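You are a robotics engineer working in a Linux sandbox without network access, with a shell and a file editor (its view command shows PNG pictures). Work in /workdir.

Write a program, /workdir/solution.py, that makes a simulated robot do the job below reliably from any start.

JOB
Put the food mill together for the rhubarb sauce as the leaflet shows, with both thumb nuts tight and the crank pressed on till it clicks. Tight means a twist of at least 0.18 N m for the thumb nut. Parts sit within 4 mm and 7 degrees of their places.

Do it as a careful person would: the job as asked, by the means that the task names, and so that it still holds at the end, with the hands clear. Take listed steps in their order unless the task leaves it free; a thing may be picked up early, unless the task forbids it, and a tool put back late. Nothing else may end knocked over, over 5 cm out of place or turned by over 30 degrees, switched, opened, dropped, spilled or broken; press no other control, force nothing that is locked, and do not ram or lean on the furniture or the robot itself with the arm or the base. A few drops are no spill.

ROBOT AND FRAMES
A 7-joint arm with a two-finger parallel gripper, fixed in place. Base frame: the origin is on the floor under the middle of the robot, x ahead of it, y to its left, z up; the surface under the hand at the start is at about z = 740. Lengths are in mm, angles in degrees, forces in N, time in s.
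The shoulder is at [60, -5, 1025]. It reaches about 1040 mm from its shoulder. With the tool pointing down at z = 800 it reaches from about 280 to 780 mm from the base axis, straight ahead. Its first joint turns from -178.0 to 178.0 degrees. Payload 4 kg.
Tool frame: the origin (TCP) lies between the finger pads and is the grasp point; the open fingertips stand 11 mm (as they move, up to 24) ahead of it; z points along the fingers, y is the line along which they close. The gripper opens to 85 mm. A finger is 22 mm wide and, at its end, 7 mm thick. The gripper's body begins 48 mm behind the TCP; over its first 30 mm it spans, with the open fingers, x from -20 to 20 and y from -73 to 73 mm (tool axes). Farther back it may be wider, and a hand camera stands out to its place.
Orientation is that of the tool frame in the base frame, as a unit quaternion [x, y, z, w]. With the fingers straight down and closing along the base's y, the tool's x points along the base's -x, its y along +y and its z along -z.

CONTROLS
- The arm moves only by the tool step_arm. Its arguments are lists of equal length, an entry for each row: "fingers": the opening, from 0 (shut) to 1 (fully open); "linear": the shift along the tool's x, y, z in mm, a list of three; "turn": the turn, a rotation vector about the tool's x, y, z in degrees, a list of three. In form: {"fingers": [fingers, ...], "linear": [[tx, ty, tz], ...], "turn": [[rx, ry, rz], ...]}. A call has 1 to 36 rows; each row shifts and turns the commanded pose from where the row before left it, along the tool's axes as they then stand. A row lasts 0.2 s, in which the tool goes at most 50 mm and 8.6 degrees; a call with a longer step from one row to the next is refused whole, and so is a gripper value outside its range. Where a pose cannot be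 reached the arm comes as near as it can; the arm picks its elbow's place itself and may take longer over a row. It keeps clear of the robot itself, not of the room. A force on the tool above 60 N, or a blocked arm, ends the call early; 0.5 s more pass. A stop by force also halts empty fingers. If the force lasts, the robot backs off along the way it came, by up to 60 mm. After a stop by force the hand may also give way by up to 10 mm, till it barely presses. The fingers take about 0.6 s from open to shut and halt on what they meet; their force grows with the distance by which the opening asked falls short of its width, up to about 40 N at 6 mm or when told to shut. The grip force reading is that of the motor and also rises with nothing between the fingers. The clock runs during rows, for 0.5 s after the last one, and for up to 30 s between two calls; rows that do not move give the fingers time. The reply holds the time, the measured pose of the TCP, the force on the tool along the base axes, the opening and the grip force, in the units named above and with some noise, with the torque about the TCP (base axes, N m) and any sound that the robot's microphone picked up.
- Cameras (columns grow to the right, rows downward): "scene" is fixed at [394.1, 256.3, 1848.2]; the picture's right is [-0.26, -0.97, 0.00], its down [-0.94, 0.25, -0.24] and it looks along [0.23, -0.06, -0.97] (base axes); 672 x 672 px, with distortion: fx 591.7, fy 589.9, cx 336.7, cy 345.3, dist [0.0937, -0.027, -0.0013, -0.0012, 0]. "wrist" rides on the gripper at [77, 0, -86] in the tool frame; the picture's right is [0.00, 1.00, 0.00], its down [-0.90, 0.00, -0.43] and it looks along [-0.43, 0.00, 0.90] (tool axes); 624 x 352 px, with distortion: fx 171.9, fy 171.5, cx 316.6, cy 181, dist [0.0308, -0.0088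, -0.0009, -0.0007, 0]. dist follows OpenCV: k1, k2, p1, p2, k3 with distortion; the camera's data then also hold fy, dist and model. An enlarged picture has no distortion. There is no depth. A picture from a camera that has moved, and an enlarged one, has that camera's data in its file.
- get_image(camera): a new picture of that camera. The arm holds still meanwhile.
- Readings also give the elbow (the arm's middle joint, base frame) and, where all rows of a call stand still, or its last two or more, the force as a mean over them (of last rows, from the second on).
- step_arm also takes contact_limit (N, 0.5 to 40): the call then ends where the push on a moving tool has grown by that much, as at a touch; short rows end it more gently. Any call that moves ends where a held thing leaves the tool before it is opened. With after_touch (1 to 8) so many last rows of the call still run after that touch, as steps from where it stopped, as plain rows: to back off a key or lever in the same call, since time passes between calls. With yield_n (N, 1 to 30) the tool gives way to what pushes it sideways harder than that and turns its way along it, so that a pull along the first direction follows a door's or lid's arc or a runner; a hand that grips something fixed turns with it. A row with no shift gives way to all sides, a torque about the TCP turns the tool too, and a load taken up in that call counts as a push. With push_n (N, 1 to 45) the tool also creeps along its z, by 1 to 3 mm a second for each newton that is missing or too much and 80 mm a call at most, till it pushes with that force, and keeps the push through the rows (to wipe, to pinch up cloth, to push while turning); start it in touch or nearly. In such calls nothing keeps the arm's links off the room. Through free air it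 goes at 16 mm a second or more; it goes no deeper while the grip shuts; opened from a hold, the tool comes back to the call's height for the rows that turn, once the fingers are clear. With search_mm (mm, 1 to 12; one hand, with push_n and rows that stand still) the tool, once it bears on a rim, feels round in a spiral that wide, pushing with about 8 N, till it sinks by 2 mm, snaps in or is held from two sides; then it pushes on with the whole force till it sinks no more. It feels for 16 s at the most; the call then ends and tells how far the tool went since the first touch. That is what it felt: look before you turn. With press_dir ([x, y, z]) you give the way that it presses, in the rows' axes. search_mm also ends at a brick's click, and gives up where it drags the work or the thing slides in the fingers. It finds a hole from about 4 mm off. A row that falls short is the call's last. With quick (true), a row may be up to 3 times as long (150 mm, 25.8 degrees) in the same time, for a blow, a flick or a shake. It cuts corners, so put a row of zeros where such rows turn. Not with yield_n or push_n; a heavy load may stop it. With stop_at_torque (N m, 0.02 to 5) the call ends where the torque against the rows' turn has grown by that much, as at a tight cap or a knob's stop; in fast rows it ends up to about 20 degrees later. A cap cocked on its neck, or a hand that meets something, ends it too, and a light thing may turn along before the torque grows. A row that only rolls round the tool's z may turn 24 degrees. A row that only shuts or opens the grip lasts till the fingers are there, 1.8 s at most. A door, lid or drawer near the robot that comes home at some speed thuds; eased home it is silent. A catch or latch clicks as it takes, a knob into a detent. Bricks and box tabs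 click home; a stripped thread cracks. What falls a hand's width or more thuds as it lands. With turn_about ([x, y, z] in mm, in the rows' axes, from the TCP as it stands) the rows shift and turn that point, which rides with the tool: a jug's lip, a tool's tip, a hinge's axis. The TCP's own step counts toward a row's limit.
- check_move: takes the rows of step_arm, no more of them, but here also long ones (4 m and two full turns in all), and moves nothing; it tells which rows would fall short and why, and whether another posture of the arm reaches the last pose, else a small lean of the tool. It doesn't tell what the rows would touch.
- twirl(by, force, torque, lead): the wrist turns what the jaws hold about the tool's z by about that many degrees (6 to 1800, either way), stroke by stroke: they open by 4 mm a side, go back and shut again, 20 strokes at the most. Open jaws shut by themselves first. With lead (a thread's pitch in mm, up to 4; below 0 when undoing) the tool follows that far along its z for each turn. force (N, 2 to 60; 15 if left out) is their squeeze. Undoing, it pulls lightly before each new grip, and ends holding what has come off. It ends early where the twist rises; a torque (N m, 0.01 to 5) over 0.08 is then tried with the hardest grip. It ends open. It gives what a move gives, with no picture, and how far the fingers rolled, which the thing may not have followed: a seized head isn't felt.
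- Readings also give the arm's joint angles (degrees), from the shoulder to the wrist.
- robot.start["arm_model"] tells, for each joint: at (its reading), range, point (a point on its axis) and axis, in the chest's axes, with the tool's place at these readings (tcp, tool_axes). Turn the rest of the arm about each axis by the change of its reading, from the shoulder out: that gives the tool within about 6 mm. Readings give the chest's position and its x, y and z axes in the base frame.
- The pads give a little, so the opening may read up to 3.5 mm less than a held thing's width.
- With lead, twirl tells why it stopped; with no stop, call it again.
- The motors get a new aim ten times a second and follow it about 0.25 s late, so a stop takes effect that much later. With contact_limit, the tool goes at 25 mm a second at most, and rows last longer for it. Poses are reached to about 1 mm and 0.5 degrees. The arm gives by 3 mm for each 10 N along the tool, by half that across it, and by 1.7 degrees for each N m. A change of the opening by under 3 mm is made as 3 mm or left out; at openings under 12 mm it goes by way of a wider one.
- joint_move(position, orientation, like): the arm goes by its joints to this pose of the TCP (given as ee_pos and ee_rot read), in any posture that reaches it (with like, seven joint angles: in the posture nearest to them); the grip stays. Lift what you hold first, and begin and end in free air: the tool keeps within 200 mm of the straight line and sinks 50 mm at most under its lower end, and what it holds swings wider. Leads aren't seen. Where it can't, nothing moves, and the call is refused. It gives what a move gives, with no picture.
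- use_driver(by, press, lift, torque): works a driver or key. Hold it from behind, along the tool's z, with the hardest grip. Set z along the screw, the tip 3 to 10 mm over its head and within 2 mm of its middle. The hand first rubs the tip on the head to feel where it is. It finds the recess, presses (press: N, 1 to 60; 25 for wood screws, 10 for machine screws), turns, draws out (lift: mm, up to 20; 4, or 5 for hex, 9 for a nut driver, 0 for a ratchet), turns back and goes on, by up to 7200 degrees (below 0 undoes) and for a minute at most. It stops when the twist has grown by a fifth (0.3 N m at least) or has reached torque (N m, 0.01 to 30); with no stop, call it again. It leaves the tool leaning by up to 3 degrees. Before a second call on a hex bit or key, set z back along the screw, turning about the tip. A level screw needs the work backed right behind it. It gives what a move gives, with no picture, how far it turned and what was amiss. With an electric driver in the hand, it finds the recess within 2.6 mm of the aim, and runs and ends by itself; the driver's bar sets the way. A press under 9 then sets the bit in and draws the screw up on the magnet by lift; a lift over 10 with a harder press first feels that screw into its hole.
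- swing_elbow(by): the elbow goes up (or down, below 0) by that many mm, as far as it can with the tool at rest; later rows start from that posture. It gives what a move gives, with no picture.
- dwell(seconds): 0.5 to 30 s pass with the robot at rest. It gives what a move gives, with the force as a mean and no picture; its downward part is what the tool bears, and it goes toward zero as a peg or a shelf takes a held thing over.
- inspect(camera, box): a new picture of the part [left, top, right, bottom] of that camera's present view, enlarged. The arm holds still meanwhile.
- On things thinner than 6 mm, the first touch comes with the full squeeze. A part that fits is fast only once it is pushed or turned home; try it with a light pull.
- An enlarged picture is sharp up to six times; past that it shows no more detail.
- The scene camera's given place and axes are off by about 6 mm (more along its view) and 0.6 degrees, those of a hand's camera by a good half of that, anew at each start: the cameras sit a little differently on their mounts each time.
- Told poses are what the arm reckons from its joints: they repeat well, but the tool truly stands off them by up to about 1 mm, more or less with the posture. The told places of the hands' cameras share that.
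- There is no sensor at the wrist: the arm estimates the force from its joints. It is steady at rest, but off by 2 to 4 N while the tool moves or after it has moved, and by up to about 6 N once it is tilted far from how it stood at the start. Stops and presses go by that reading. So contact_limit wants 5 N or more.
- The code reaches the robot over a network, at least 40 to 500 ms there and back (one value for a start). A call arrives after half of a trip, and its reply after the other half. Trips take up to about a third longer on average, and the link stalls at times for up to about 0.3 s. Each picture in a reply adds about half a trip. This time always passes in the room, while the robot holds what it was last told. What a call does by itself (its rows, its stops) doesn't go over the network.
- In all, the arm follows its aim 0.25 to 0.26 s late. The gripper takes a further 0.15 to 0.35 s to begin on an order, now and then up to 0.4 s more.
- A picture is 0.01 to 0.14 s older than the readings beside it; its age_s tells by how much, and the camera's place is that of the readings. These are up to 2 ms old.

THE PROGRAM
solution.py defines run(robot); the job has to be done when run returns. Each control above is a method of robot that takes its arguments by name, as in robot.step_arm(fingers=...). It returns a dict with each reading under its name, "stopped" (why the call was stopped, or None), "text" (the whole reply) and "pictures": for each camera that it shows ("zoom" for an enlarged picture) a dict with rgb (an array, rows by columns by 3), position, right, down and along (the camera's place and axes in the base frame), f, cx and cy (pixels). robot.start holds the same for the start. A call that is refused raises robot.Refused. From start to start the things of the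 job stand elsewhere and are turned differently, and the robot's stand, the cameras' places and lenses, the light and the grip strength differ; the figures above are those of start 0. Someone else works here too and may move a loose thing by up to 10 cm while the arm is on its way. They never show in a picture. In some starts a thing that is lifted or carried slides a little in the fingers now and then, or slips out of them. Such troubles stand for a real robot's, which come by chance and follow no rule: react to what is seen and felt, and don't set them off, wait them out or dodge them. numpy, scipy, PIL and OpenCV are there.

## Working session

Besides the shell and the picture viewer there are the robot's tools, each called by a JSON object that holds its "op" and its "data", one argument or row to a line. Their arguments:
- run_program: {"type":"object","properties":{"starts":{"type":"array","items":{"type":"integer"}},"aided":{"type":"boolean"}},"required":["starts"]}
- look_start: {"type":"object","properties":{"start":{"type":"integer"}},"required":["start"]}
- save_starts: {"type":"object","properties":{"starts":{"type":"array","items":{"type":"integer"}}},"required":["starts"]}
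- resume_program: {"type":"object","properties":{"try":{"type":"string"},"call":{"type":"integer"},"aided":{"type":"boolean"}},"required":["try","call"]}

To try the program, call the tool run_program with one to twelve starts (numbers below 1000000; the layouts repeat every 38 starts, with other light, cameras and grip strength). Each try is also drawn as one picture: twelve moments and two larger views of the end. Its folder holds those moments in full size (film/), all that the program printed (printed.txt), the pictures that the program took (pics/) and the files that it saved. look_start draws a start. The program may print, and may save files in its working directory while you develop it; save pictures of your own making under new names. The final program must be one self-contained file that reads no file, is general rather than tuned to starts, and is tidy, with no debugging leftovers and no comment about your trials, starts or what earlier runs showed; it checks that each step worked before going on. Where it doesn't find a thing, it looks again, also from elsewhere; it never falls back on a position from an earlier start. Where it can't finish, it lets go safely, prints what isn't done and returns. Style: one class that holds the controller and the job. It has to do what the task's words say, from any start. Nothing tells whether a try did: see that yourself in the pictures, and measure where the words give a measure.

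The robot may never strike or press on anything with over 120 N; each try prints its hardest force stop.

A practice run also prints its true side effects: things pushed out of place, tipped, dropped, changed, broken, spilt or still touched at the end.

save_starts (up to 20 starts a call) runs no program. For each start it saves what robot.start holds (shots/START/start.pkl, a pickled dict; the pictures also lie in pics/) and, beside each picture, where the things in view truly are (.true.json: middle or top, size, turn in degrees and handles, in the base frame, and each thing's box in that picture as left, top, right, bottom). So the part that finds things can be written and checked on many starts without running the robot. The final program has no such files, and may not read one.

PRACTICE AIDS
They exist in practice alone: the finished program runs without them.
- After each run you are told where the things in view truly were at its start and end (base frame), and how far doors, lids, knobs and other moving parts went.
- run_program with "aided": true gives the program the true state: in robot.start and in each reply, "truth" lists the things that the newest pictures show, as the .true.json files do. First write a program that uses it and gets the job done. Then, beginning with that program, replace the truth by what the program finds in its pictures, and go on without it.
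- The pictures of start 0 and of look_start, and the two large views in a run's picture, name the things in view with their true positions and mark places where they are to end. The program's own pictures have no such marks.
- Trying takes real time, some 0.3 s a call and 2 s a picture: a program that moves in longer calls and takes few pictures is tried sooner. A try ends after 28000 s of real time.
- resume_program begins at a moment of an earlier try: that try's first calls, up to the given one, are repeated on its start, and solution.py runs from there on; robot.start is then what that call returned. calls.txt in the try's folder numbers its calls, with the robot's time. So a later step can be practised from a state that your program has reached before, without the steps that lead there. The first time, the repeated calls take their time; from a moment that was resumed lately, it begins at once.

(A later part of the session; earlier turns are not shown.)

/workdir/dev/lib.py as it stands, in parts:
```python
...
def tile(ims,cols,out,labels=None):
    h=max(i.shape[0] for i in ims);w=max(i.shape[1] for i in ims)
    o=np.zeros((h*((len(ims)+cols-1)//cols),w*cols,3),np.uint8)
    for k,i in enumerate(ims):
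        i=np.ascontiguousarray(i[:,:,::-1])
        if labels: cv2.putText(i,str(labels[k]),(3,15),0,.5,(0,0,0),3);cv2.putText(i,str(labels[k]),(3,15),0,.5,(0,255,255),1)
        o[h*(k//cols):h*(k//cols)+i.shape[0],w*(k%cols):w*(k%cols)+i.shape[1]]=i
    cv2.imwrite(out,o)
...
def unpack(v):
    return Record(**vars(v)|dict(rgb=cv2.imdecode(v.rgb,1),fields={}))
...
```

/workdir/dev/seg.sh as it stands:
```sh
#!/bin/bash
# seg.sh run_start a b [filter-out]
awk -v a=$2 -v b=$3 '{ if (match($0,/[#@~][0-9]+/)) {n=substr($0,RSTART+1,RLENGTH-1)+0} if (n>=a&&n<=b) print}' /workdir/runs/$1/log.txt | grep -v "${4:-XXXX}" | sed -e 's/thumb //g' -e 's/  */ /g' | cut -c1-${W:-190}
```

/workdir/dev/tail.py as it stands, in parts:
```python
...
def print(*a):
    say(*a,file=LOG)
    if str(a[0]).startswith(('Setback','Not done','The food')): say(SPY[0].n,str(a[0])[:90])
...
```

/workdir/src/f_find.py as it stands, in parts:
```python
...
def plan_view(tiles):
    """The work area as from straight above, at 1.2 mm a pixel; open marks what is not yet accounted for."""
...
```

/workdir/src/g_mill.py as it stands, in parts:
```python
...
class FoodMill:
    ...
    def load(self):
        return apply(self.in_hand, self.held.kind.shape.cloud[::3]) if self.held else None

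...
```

{"op": "run_program", "data": {
  "starts": [76,77,78,79,80,81,82,83,84,85,86,87],
  "aided": true
}}

```text
start 76: the program ran to its end; ended at 1981 s after 932 calls; force stops 0; side effects: none; picture: runs/025_start76/film.png
truly, at the start (base frame, mm): mill stand middle [734.0, 162.0, 755.0], turned -92.0 degrees; mill leg middle [526.0, 347.0, 790.0], turned 84.0 degrees; mill leg middle [576.0, 342.0, 790.0], turned 84.0 degrees; mill leg middle [626.0, 337.0, 790.0], turned 84.0 degrees; sauce bowl middle [517.0, 523.0, 771.0], turned 29.0 degrees; mill pan middle [759.0, 547.0, 784.0], turned 53.0 degrees; sieve disc middle [690.0, -50.0, 759.0], turned 91.0 degrees; mill paddle middle [554.0, -12.0, 793.0], turned 118.0 degrees; mill spring middle [608.0, -191.0, 759.0], turned 10.0 degrees; mill bridge middle [780.0, -118.0, 759.0], turned -89.0 degrees; thumb nut middle [604.0, -243.0, 756.0], turned -78.0 degrees; thumb nut middle [744.0, -269.0, 752.0], turned 175.0 degrees; mill crank middle [532.0, -276.0, 757.0], turned -179.0 degrees; mill parts board middle [660.0, -120.0, 750.0], turned -89.0 degrees
truly, at the end (base frame, mm): mill stand middle [734.0, 162.0, 755.0], turned -92.0 degrees; mill leg middle [700.0, 223.0, 794.0], turned -155.0 degrees; mill leg middle [697.0, 102.0, 794.0], turned -163.0 degrees; sauce bowl middle [734.0, 162.0, 775.0], turned -104.0 degrees; mill pan middle [729.0, 169.0, 861.0], turned 28.0 degrees; sieve disc middle [732.0, 162.0, 840.0], turned 57.0 degrees; mill paddle middle [733.0, 163.0, 878.0], turned -155.0 degrees; mill spring middle [733.0, 164.0, 871.0], turned 89.0 degrees; mill bridge middle [732.0, 162.0, 886.0], turned 28.0 degrees; thumb nut middle [799.0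, 196.0, 897.0], turned -25.0 degrees; thumb nut middle [668.0, 126.0, 897.0], turned -160.0 degrees; mill crank middle [752.0, 174.0, 928.0], turned 29.0 degrees
932 The food mill is put together.

start 77: the program ran to its end; ended at 1597 s after 865 calls; force stops 0; side effects: none; picture: runs/025_start77/film.png
truly, at the start (base frame, mm): mill stand middle [624.0, 215.0, 755.0], turned 95.0 degrees; mill leg middle [544.0, 389.0, 790.0], turned 95.0 degrees; mill leg middle [594.0, 393.0, 790.0], turned 95.0 degrees; mill leg middle [644.0, 398.0, 790.0], turned 95.0 degrees; sauce bowl middle [524.0, 546.0, 771.0], turned 170.0 degrees; mill pan middle [713.0, 589.0, 784.0], turned 11.0 degrees; sieve disc middle [681.0, -218.0, 758.0], turned -178.0 degrees; mill paddle middle [515.0, 61.0, 793.0], turned 0.0 degrees; mill spring middle [569.0, -201.0, 759.0], turned -95.0 degrees; mill bridge middle [770.0, -70.0, 759.0], turned -90.0 degrees; thumb nut middle [610.0, -193.0, 756.0], turned -108.0 degrees; thumb nut middle [585.0, -141.0, 756.0], turned -119.0 degrees; mill crank middle [484.0, -101.0, 756.0], turned 89.0 degrees; mill parts board middle [650.0, -70.0, 750.0], turned -90.0 degrees
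truly, at the end (base frame, mm): mill stand middle [624.0, 215.0, 755.0], turned 95.0 degrees; mill leg middle [554.0, 208.0, 794.0], turned 4.0 degrees; mill leg middle [653.0, 279.0, 794.0], turned 22.0 degrees; sauce bowl middle [625.0, 214.0, 775.0], turned 86.0 degrees; mill pan middle [616.0, 214.0, 861.0], turned 95.0 degrees; sieve disc middle [624.0, 216.0, 840.0], turned 95.0 degrees; mill paddle middle [625.0, 216.0, 878.0], turned 95.0 degrees; mill spring middle [625.0, 217.0, 871.0], turned -173.0 degrees; mill bridge middle [624.0, 215.0, 886.0], turned -85.0 degrees; thumb nut middle [618.0, 288.0, 897.0], turned -4.0 degrees; thumb nut middle [631.0, 141.0, 897.0], turned -139.0 degrees; mill crank middle [623.0, 238.0, 928.0], turned 94.0 degrees
485 Setback: the thumb nut did not go in
865 The food mill is put together.

start 78: the program ran to its end; ended at 1903 s after 895 calls; force stops 0; side effects: none; picture: runs/025_start78/film.png
truly, at the start (base frame, mm): mill stand middle [692.0, 153.0, 755.0], turned -166.0 degrees; mill leg middle [543.0, 373.0, 790.0], turned 86.0 degrees; mill leg middle [592.0, 370.0, 790.0], turned 86.0 degrees; mill leg middle [642.0, 367.0, 790.0], turned 86.0 degrees; sauce bowl middle [531.0, 518.0, 771.0], turned -89.0 degrees; mill pan middle [709.0, 544.0, 784.0], turned -157.0 degrees; sieve disc middle [680.0, -50.0, 759.0], turned 90.0 degrees; mill paddle middle [531.0, -23.0, 793.0], turned -13.0 degrees; mill spring middle [467.0, -125.0, 749.0], turned -99.0 degrees; mill bridge middle [770.0, -120.0, 759.0], turned -90.0 degrees; thumb nut middle [538.0, -268.0, 748.0], turned 121.0 degrees; thumb nut middle [562.0, -189.0, 756.0], turned -13.0 degrees; mill crank middle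 [672.0, -231.0, 760.0], turned -107.0 degrees; mill parts board middle [650.0, -120.0, 750.0], turned -90.0 degrees
truly, at the end (base frame, mm): mill stand middle [692.0, 153.0, 755.0], turned -166.0 degrees; mill leg middle [742.0, 202.0, 794.0], turned 17.0 degrees; mill leg middle [710.0, 85.0, 794.0], turned -20.0 degrees; mill leg middle [625.0, 172.0, 794.0], turned -122.0 degrees; sauce bowl middle [692.0, 153.0, 775.0], turned 126.0 degrees; mill pan middle [695.0, 145.0, 861.0], turned -165.0 degrees; sieve disc middle [694.0, 153.0, 840.0], turned 14.0 degrees; mill paddle middle [694.0, 153.0, 878.0], turned 23.0 degrees; mill spring middle [695.0, 152.0, 871.0], turned -167.0 degrees; mill bridge middle [693.0, 153.0, 886.0], turned -165.0 degrees; thumb nut middle [764.0, 171.0, 897.0], turned 96.0 degrees; thumb nut middle [621.0, 134.0, 897.0], turned -41.0 degrees; mill crank middle [716.0, 158.0, 928.0], turned 14.0 degrees
895 The food mill is put together.

start 79: the program ran to its end; ended at 2038 s after 1209 calls; force stops 0; side effects: none; picture: runs/025_start79/film.png
truly, at the start (base frame, mm): mill stand middle [630.0, 151.0, 755.0], turned 3.0 degrees; mill leg middle [454.0, 320.0, 790.0], turned 87.0 degrees; mill leg middle [504.0, 317.0, 790.0], turned 87.0 degrees; mill leg middle [554.0, 314.0, 790.0], turned 87.0 degrees; sauce bowl middle [464.0, 485.0, 771.0], turned -16.0 degrees; mill pan middle [666.0, 495.0, 784.0], turned 133.0 degrees; sieve disc middle [580.0, -50.0, 759.0], turned 90.0 degrees; mill paddle middle [415.0, -33.0, 793.0], turned -7.0 degrees; mill spring middle [635.0, -241.0, 759.0], turned -173.0 degrees; mill bridge middle [670.0, -120.0, 759.0], turned -90.0 degrees; thumb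 nut middle [620.0, -150.0, 756.0], turned 131.0 degrees; thumb nut middle [386.0, -112.0, 749.0], turned 176.0 degrees; mill crank middle [501.0, -145.0, 760.0], turned -51.0 degrees; mill parts board middle [550.0, -120.0, 750.0], turned -90.0 degrees
truly, at the end (base frame, mm): mill stand middle [630.0, 151.0, 755.0], turned 3.0 degrees; mill leg middle [626.0, 221.0, 794.0], turned -164.0 degrees; mill leg middle [571.0, 113.0, 794.0], turned -178.0 degrees; sauce bowl middle [630.0, 151.0, 775.0], turned -128.0 degrees; mill pan middle [629.0, 159.0, 861.0], turned 3.0 degrees; sieve disc middle [631.0, 152.0, 840.0], turned -172.0 degrees; mill paddle middle [631.0, 152.0, 877.0], turned -176.0 degrees; mill spring middle [632.0, 151.0, 871.0], turned -82.0 degrees; mill bridge middle [630.0, 151.0, 886.0], turned -177.0 degrees; thumb nut middle [703.0, 154.0, 897.0], turned -179.0 degrees; thumb nut middle [386.0, -112.0, 749.0], turned 176.0 degrees; mill crank middle [501.0, -145.0, 760.0], turned -51.0 degrees
697 Setback: the thumb nut is not where it seems to be
799 Setback: the thumb nut is not where it seems to be
896 Setback: the thumb nut is not where it seems to be
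998 Setback: the thumb nut is not where it seems to be
1091 Setback: the thumb nut is not where it seems to be
1206 Setback: the thumb nut is not where it seems to be
1209 Not done: thumb nut, crank

start 80: the program ran to its end; ended at 1392 s after 824 calls; force stops 0; side effects: none; picture: runs/025_start80/film.png
truly, at the start (base frame, mm): mill stand middle [443.0, 270.0, 755.0], turned -2.0 degrees; mill leg middle [392.0, 428.0, 790.0], turned 88.0 degrees; mill leg middle [442.0, 426.0, 790.0], turned 88.0 degrees; mill leg middle [492.0, 425.0, 790.0], turned 88.0 degrees; sauce bowl middle [413.0, 601.0, 771.0], turned 83.0 degrees; mill pan middle [617.0, 620.0, 784.0], turned -145.0 degrees; sieve disc middle [513.0, 96.0, 759.0], turned 129.0 degrees; mill paddle middle [374.0, 77.0, 793.0], turned 125.0 degrees; mill spring middle [630.0, 114.0, 759.0], turned -115.0 degrees; mill bridge middle [622.0, -18.0, 759.0], turned -88.0 degrees; thumb nut middle [509.0, -151.0, 756.0], turned 54.0 degrees; thumb nut middle [490.0, -52.0, 756.0], turned 59.0 degrees; mill crank middle [339.0, -56.0, 756.0], turned 62.0 degrees; mill pan board middle [504.0, 525.0, 751.0], turned -92.0 degrees
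truly, at the end (base frame, mm): mill stand middle [443.0, 270.0, 755.0], turned -2.0 degrees; mill leg middle [445.0, 339.0, 794.0], turned 41.0 degrees; mill leg middle [503.0, 233.0, 794.0], turned 3.0 degrees; mill leg middle [382.0, 236.0, 794.0], turned 22.0 degrees; sauce bowl middle [444.0, 270.0, 775.0], turned 30.0 degrees; mill pan middle [451.0, 265.0, 861.0], turned -122.0 degrees; sieve disc middle [444.0, 270.0, 840.0], turned 97.0 degrees; mill paddle middle [444.0, 271.0, 877.0], turned 52.0 degrees; mill spring middle [444.0, 271.0, 871.0], turned -152.0 degrees; mill bridge middle [444.0, 270.0, 886.0], turned -121.0 degrees; thumb nut middle [482.0, 333.0, 897.0], turned 54.0 degrees; thumb nut middle [405.0, 207.0, 897.0], turned 57.0 degrees; mill crank middle [456.0, 289.0, 928.0], turned 58.0 degrees
824 The food mill is put together.

start 81: the program ran to its end; ended at 1825 s after 1082 calls; force stops 0; side effects: none; picture: runs/025_start81/film.png
truly, at the start (base frame, mm): mill stand middle [546.0, 133.0, 755.0], turned -9.0 degrees; mill leg middle [458.0, 318.0, 790.0], turned 98.0 degrees; mill leg middle [508.0, 325.0, 790.0], turned 98.0 degrees; mill leg middle [557.0, 331.0, 790.0], turned 98.0 degrees; sauce bowl middle [427.0, 454.0, 771.0], turned 117.0 degrees; mill pan middle [660.0, 540.0, 784.0], turned -144.0 degrees; sieve disc middle [552.0, -35.0, 759.0], turned 168.0 degrees; mill paddle middle [385.0, -70.0, 788.0], turned 17.0 degrees; mill spring middle [413.0, -205.0, 759.0], turned -41.0 degrees; mill bridge middle [684.0, -121.0, 759.0], turned -89.0 degrees; thumb nut middle [534.0, -267.0, 751.0], turned -120.0 degrees; thumb nut middle [591.0, -113.0, 756.0], turned -68.0 degrees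; mill crank middle [611.0, -275.0, 751.0], turned 17.0 degrees; mill parts board middle [564.0, -124.0, 750.0], turned -89.0 degrees; food mill leaflet middle [895.0, 58.0, 873.0], turned -87.0 degrees
truly, at the end (base frame, mm): mill stand middle [546.0, 133.0, 755.0], turned -9.0 degrees; mill leg middle [556.0, 202.0, 794.0], turned 4.0 degrees; mill leg middle [480.0, 107.0, 794.0], turned 6.0 degrees; sauce bowl middle [546.0, 133.0, 775.0], turned -14.0 degrees; mill pan middle [538.0, 129.0, 861.0], turned 111.0 degrees; sieve disc middle [544.0, 132.0, 840.0], turned 75.0 degrees; mill paddle middle [544.0, 133.0, 877.0], turned 120.0 degrees; mill spring middle [544.0, 134.0, 871.0], turned 17.0 degrees; mill bridge middle [545.0, 132.0, 886.0], turned -69.0 degrees; thumb nut middle [572.0, 63.0, 897.0], turned -166.0 degrees; thumb nut middle [519.0, 201.0, 897.0], turned -77.0 degrees; mill crank middle [537.0, 153.0, 928.0], turned 111.0 degrees
649 Setback: the thumb nut did not go in
697 Setback: the thumb nut did not go in
764 Setback: the thumb nut did not go in
824 Setback: the thumb nut does not sit in its place
1082 The food mill is put together.

start 82: the program ran to its end; ended at 1388 s after 836 calls; force stops 0; side effects: none; picture: runs/025_start82/film.png
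truly, at the start (base frame, mm): mill stand middle [583.0, 104.0, 755.0], turned -97.0 degrees; mill leg middle [481.0, 275.0, 790.0], turned 94.0 degrees; mill leg middle [531.0, 279.0, 790.0], turned 94.0 degrees; mill leg middle [581.0, 283.0, 790.0], turned 94.0 degrees; sauce bowl middle [436.0, 408.0, 771.0], turned 41.0 degrees; mill pan middle [678.0, 378.0, 784.0], turned 100.0 degrees; sieve disc middle [594.0, -60.0, 759.0], turned 163.0 degrees; mill paddle middle [543.0, -268.0, 793.0], turned 95.0 degrees; mill spring middle [464.0, -109.0, 759.0], turned 62.0 degrees; mill bridge middle [720.0, -170.0, 759.0], turned -90.0 degrees; thumb nut middle [458.0, -292.0, 755.0], turned 66.0 degrees; thumb nut middle [620.0, -318.0, 748.0], turned -65.0 degrees; mill crank middle [604.0, -186.0, 760.0], turned -148.0 degrees; mill pan board middle [583.0, 383.0, 751.0], turned -86.0 degrees
truly, at the end (base frame, mm): mill stand middle [583.0, 104.0, 755.0], turned -97.0 degrees; mill leg middle [555.0, 169.0, 794.0], turned -152.0 degrees; mill leg middle [541.0, 48.0, 794.0], turned -146.0 degrees; sauce bowl middle [584.0, 105.0, 775.0], turned 114.0 degrees; mill pan middle [579.0, 112.0, 861.0], turned 23.0 degrees; sieve disc middle [582.0, 105.0, 840.0], turned -86.0 degrees; mill paddle middle [581.0, 105.0, 877.0], turned -157.0 degrees; mill spring middle [581.0, 105.0, 871.0], turned 173.0 degrees; mill bridge middle [582.0, 104.0, 886.0], turned -157.0 degrees; thumb nut middle [515.0, 75.0, 897.0], turned 165.0 degrees; thumb nut middle [651.0, 133.0, 897.0], turned 119.0 degrees; mill crank middle [602.0, 114.0, 928.0], turned 24.0 degrees
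836 The food mill is put together.

start 83: the program ran to its end; ended at 1935 s after 949 calls; force stops 0; side effects: none; picture: runs/025_start83/film.png
truly, at the start (base frame, mm): mill stand middle [526.0, 146.0, 755.0], turned 29.0 degrees; mill leg middle [489.0, 330.0, 790.0], turned 87.0 degrees; mill leg middle [539.0, 327.0, 790.0], turned 87.0 degrees; mill leg middle [589.0, 324.0, 790.0], turned 87.0 degrees; sauce bowl middle [505.0, 497.0, 771.0], turned -112.0 degrees; mill pan middle [695.0, 492.0, 784.0], turned 120.0 degrees; sieve disc middle [526.0, -245.0, 759.0], turned 32.0 degrees; mill paddle middle [483.0, -31.0, 794.0], turned -95.0 degrees; mill spring middle [551.0, -161.0, 759.0], turned 85.0 degrees; mill bridge middle [720.0, -120.0, 759.0], turned -90.0 degrees; thumb nut middle [448.0, -116.0, 755.0], turned -17.0 degrees; thumb nut middle [631.0, -164.0, 756.0], turned 87.0 degrees; mill crank middle [743.0, 18.0, 755.0], turned 136.0 degrees; mill pan board middle [604.0, 424.0, 751.0], turned -93.0 degrees
truly, at the end (base frame, mm): mill stand middle [526.0, 146.0, 755.0], turned 29.0 degrees; mill leg middle [492.0, 207.0, 794.0], turned -165.0 degrees; mill leg middle [490.0, 86.0, 794.0], turned -159.0 degrees; sauce bowl middle [527.0, 147.0, 775.0], turned -46.0 degrees; mill pan middle [522.0, 138.0, 861.0], turned 149.0 degrees; sieve disc middle [527.0, 146.0, 840.0], turned -66.0 degrees; mill paddle middle [526.0, 146.0, 878.0], turned 142.0 degrees; mill spring middle [525.0, 146.0, 871.0], turned 44.0 degrees; mill bridge middle [526.0, 147.0, 886.0], turned 149.0 degrees; thumb nut middle [463.0, 184.0, 897.0], turned 131.0 degrees; thumb nut middle [590.0, 107.0, 897.0], turned 43.0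 degrees; mill crank middle [507.0, 158.0, 928.0], turned 149.0 degrees
383 Setback: stopped in row 14: the held thing left the tool; the commanded pose is now the me
949 The food mill is put together.

start 84: the program ran to its end; ended at 1872 s after 988 calls; force stops 0; side effects: none; picture: runs/025_start84/film.png
truly, at the start (base frame, mm): mill stand middle [713.0, 97.0, 755.0], turned -163.0 degrees; mill leg middle [534.0, 274.0, 790.0], turned 89.0 degrees; mill leg middle [584.0, 273.0, 790.0], turned 89.0 degrees; mill leg middle [634.0, 272.0, 790.0], turned 89.0 degrees; sauce bowl middle [539.0, 362.0, 771.0], turned 67.0 degrees; mill pan middle [754.0, 448.0, 784.0], turned 155.0 degrees; sieve disc middle [680.0, -100.0, 759.0], turned 90.0 degrees; mill paddle middle [542.0, -81.0, 793.0], turned -171.0 degrees; mill spring middle [713.0, -183.0, 759.0], turned -80.0 degrees; mill bridge middle [770.0, -170.0, 759.0], turned -90.0 degrees; thumb nut middle [722.0, -301.0, 756.0], turned 88.0 degrees; thumb nut middle [650.0, -314.0, 749.0], turned 35.0 degrees; mill crank middle [632.0, -194.0, 760.0], turned 38.0 degrees; mill pan board middle [646.0, 372.0, 751.0], turned -91.0 degrees
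truly, at the end (base frame, mm): mill stand middle [713.0, 97.0, 755.0], turned -163.0 degrees; mill leg middle [645.0, 112.0, 794.0], turned -8.0 degrees; mill leg middle [734.0, 30.0, 794.0], turned -14.0 degrees; mill leg middle [761.0, 148.0, 794.0], turned 161.0 degrees; sauce bowl middle [714.0, 97.0, 775.0], turned 17.0 degrees; mill pan middle [705.0, 99.0, 861.0], turned 77.0 degrees; sieve disc middle [713.0, 96.0, 840.0], turned -11.0 degrees; mill paddle middle [713.0, 97.0, 877.0], turned 79.0 degrees; mill spring middle [713.0, 97.0, 871.0], turned -176.0 degrees; mill bridge middle [714.0, 97.0, 886.0], turned 77.0 degrees; thumb nut middle [697.0, 25.0, 897.0], turned 72.0 degrees; thumb nut middle [730.0, 169.0, 897.0], turned 135.0 degrees; mill crank middle [719.0, 118.0, 928.0], turned 76.0 degrees
89 Setback: the bowl is no longer where it was
294 Setback: stopped in row 5: the held thing left the tool; the commanded pose is now the mea
871 Setback: stopped in row 4: the held thing left the tool; the commanded pose is now the mea
988 The food mill is put together.

start 85: the program ran to its end; ended at 1844 s after 1131 calls; force stops 0; side effects: none; picture: runs/025_start85/film.png
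truly, at the start (base frame, mm): mill stand middle [516.0, 94.0, 755.0], turned 83.0 degrees; mill leg middle [408.0, 306.0, 790.0], turned 96.0 degrees; mill leg middle [458.0, 311.0, 790.0], turned 96.0 degrees; mill leg middle [508.0, 317.0, 790.0], turned 96.0 degrees; sauce bowl middle [377.0, 490.0, 771.0], turned 79.0 degrees; mill pan middle [597.0, 441.0, 784.0], turned -167.0 degrees; sieve disc middle [533.0, -195.0, 759.0], turned 104.0 degrees; mill paddle middle [363.0, -89.0, 793.0], turned 94.0 degrees; mill spring middle [340.0, -295.0, 749.0], turned -89.0 degrees; mill bridge middle [636.0, -189.0, 759.0], turned -89.0 degrees; thumb nut middle [354.0, -211.0, 751.0], turned -33.0 degrees; thumb nut middle [419.0, -230.0, 756.0], turned 155.0 degrees; mill crank middle [568.0, -302.0, 759.0], turned 139.0 degrees; mill pan board middle [507.0, 417.0, 751.0], turned -84.0 degrees
truly, at the end (base frame, mm): mill stand middle [516.0, 94.0, 755.0], turned 83.0 degrees; mill leg middle [446.0, 104.0, 794.0], turned 4.0 degrees; mill leg middle [558.0, 150.0, 794.0], turned 3.0 degrees; sauce bowl middle [516.0, 94.0, 775.0], turned -35.0 degrees; mill pan middle [507.0, 95.0, 861.0], turned 83.0 degrees; sieve disc middle [516.0, 94.0, 840.0], turned 9.0 degrees; mill paddle middle [516.0, 94.0, 878.0], turned 82.0 degrees; mill spring middle [516.0, 93.0, 871.0], turned -5.0 degrees; mill bridge middle [517.0, 94.0, 886.0], turned -97.0 degrees; mill crank middle [568.0, -302.0, 759.0], turned 139.0 degrees
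278 Setback: the pan did not sit in the fingers as it should
536 Setback: the spring did not sit in the fingers as it should
707 Setback: the thumb nut is not where it seems to be
792 Setback: the thumb nut is not where it seems to be
863 Setback: no way to take hold of the thumb nut
951 Setback: the thumb nut is not where it seems to be
1040 Setback: the thumb nut is not where it seems to be
1128 Setback: the thumb nut is not where it seems to be
1131 Not done: thumb nut, thumb nut, crank

start 86: the program ran to its end; ended at 1937 s after 929 calls; force stops 0; side effects: none; picture: runs/025_start86/film.png
truly, at the start (base frame, mm): mill stand middle [703.0, 201.0, 755.0], turned -75.0 degrees; mill leg middle [540.0, 406.0, 790.0], turned 89.0 degrees; mill leg middle [590.0, 405.0, 790.0], turned 89.0 degrees; mill leg middle [640.0, 404.0, 790.0], turned 89.0 degrees; sauce bowl middle [502.0, 553.0, 771.0], turned -60.0 degrees; mill pan middle [734.0, 525.0, 784.0], turned 78.0 degrees; sieve disc middle [640.0, -65.0, 759.0], turned 177.0 degrees; mill paddle middle [507.0, 4.0, 793.0], turned -156.0 degrees; mill spring middle [645.0, -187.0, 759.0], turned 94.0 degrees; mill bridge middle [775.0, -68.0, 759.0], turned -89.0 degrees; thumb nut middle [669.0, 49.0, 755.0], turned -52.0 degrees; thumb nut middle [581.0, -200.0, 756.0], turned -133.0 degrees; mill crank middle [593.0, 23.0, 760.0], turned -93.0 degrees; mill parts board middle [655.0, -72.0, 750.0], turned -89.0 degrees; mill pan board middle [652.0, 504.0, 751.0], turned -91.0 degrees
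truly, at the end (base frame, mm): mill stand middle [703.0, 201.0, 755.0], turned -75.0 degrees; mill leg middle [685.0, 133.0, 795.0], turned 10.0 degrees; mill leg middle [654.0, 251.0, 794.0], turned -61.0 degrees; sauce bowl middle [703.0, 201.0, 775.0], turned -167.0 degrees; mill pan middle [697.0, 207.0, 861.0], turned 45.0 degrees; sieve disc middle [704.0, 201.0, 840.0], turned 94.0 degrees; mill paddle middle [705.0, 201.0, 878.0], turned -122.0 degrees; mill spring middle [706.0, 201.0, 871.0], turned -172.0 degrees; mill bridge middle [704.0, 201.0, 886.0], turned 45.0 degrees; thumb nut middle [756.0, 253.0, 897.0], turned -91.0 degrees; thumb nut middle [651.0, 149.0, 897.0], turned -126.0 degrees; mill crank middle [721.0, 217.0, 928.0], turned 45.0 degrees
412 Setback: no way to take hold of the bridge
506 Setback: the thumb nut did not go in
929 The food mill is put together.

start 87: the program ran to its end; ended at 1736 s after 852 calls; force stops 0; side effects: none; picture: runs/025_start87/film.png
truly, at the start (base frame, mm): mill stand middle [499.0, 194.0, 755.0], turned -89.0 degrees; mill leg middle [406.0, 407.0, 790.0], turned 95.0 degrees; mill leg middle [456.0, 412.0, 790.0], turned 95.0 degrees; mill leg middle [505.0, 417.0, 790.0], turned 95.0 degrees; sauce bowl middle [364.0, 571.0, 771.0], turned -169.0 degrees; mill pan middle [567.0, 545.0, 784.0], turned 4.0 degrees; sieve disc middle [537.0, -186.0, 759.0], turned 29.0 degrees; mill paddle middle [360.0, 0.0, 793.0], turned 18.0 degrees; mill spring middle [455.0, -201.0, 759.0], turned 127.0 degrees; mill bridge middle [620.0, -70.0, 759.0], turned -90.0 degrees; thumb nut middle [516.0, 74.0, 749.0], turned 169.0 degrees; thumb nut middle [481.0, 5.0, 756.0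], turned -177.0 degrees; mill crank middle [346.0, -168.0, 755.0], turned -32.0 degrees; mill parts board middle [500.0, -70.0, 750.0], turned -90.0 degrees
truly, at the end (base frame, mm): mill stand middle [499.0, 194.0, 755.0], turned -89.0 degrees; mill leg middle [463.0, 254.0, 794.0], turned -151.0 degrees; mill leg middle [466.0, 133.0, 794.0], turned -150.0 degrees; sauce bowl middle [500.0, 195.0, 775.0], turned -127.0 degrees; mill pan middle [495.0, 201.0, 861.0], turned 31.0 degrees; sieve disc middle [499.0, 195.0, 840.0], turned 152.0 degrees; mill paddle middle [499.0, 194.0, 877.0], turned 27.0 degrees; mill spring middle [499.0, 194.0, 871.0], turned -109.0 degrees; mill bridge middle [499.0, 193.0, 886.0], turned -149.0 degrees; thumb nut middle [436.0, 156.0, 897.0], turned -93.0 degrees; thumb nut middle [563.0, 232.0, 897.0], turned -56.0 degrees; mill crank middle [518.0, 205.0, 928.0], turned 30.0 degrees
852 The food mill is put together.
```

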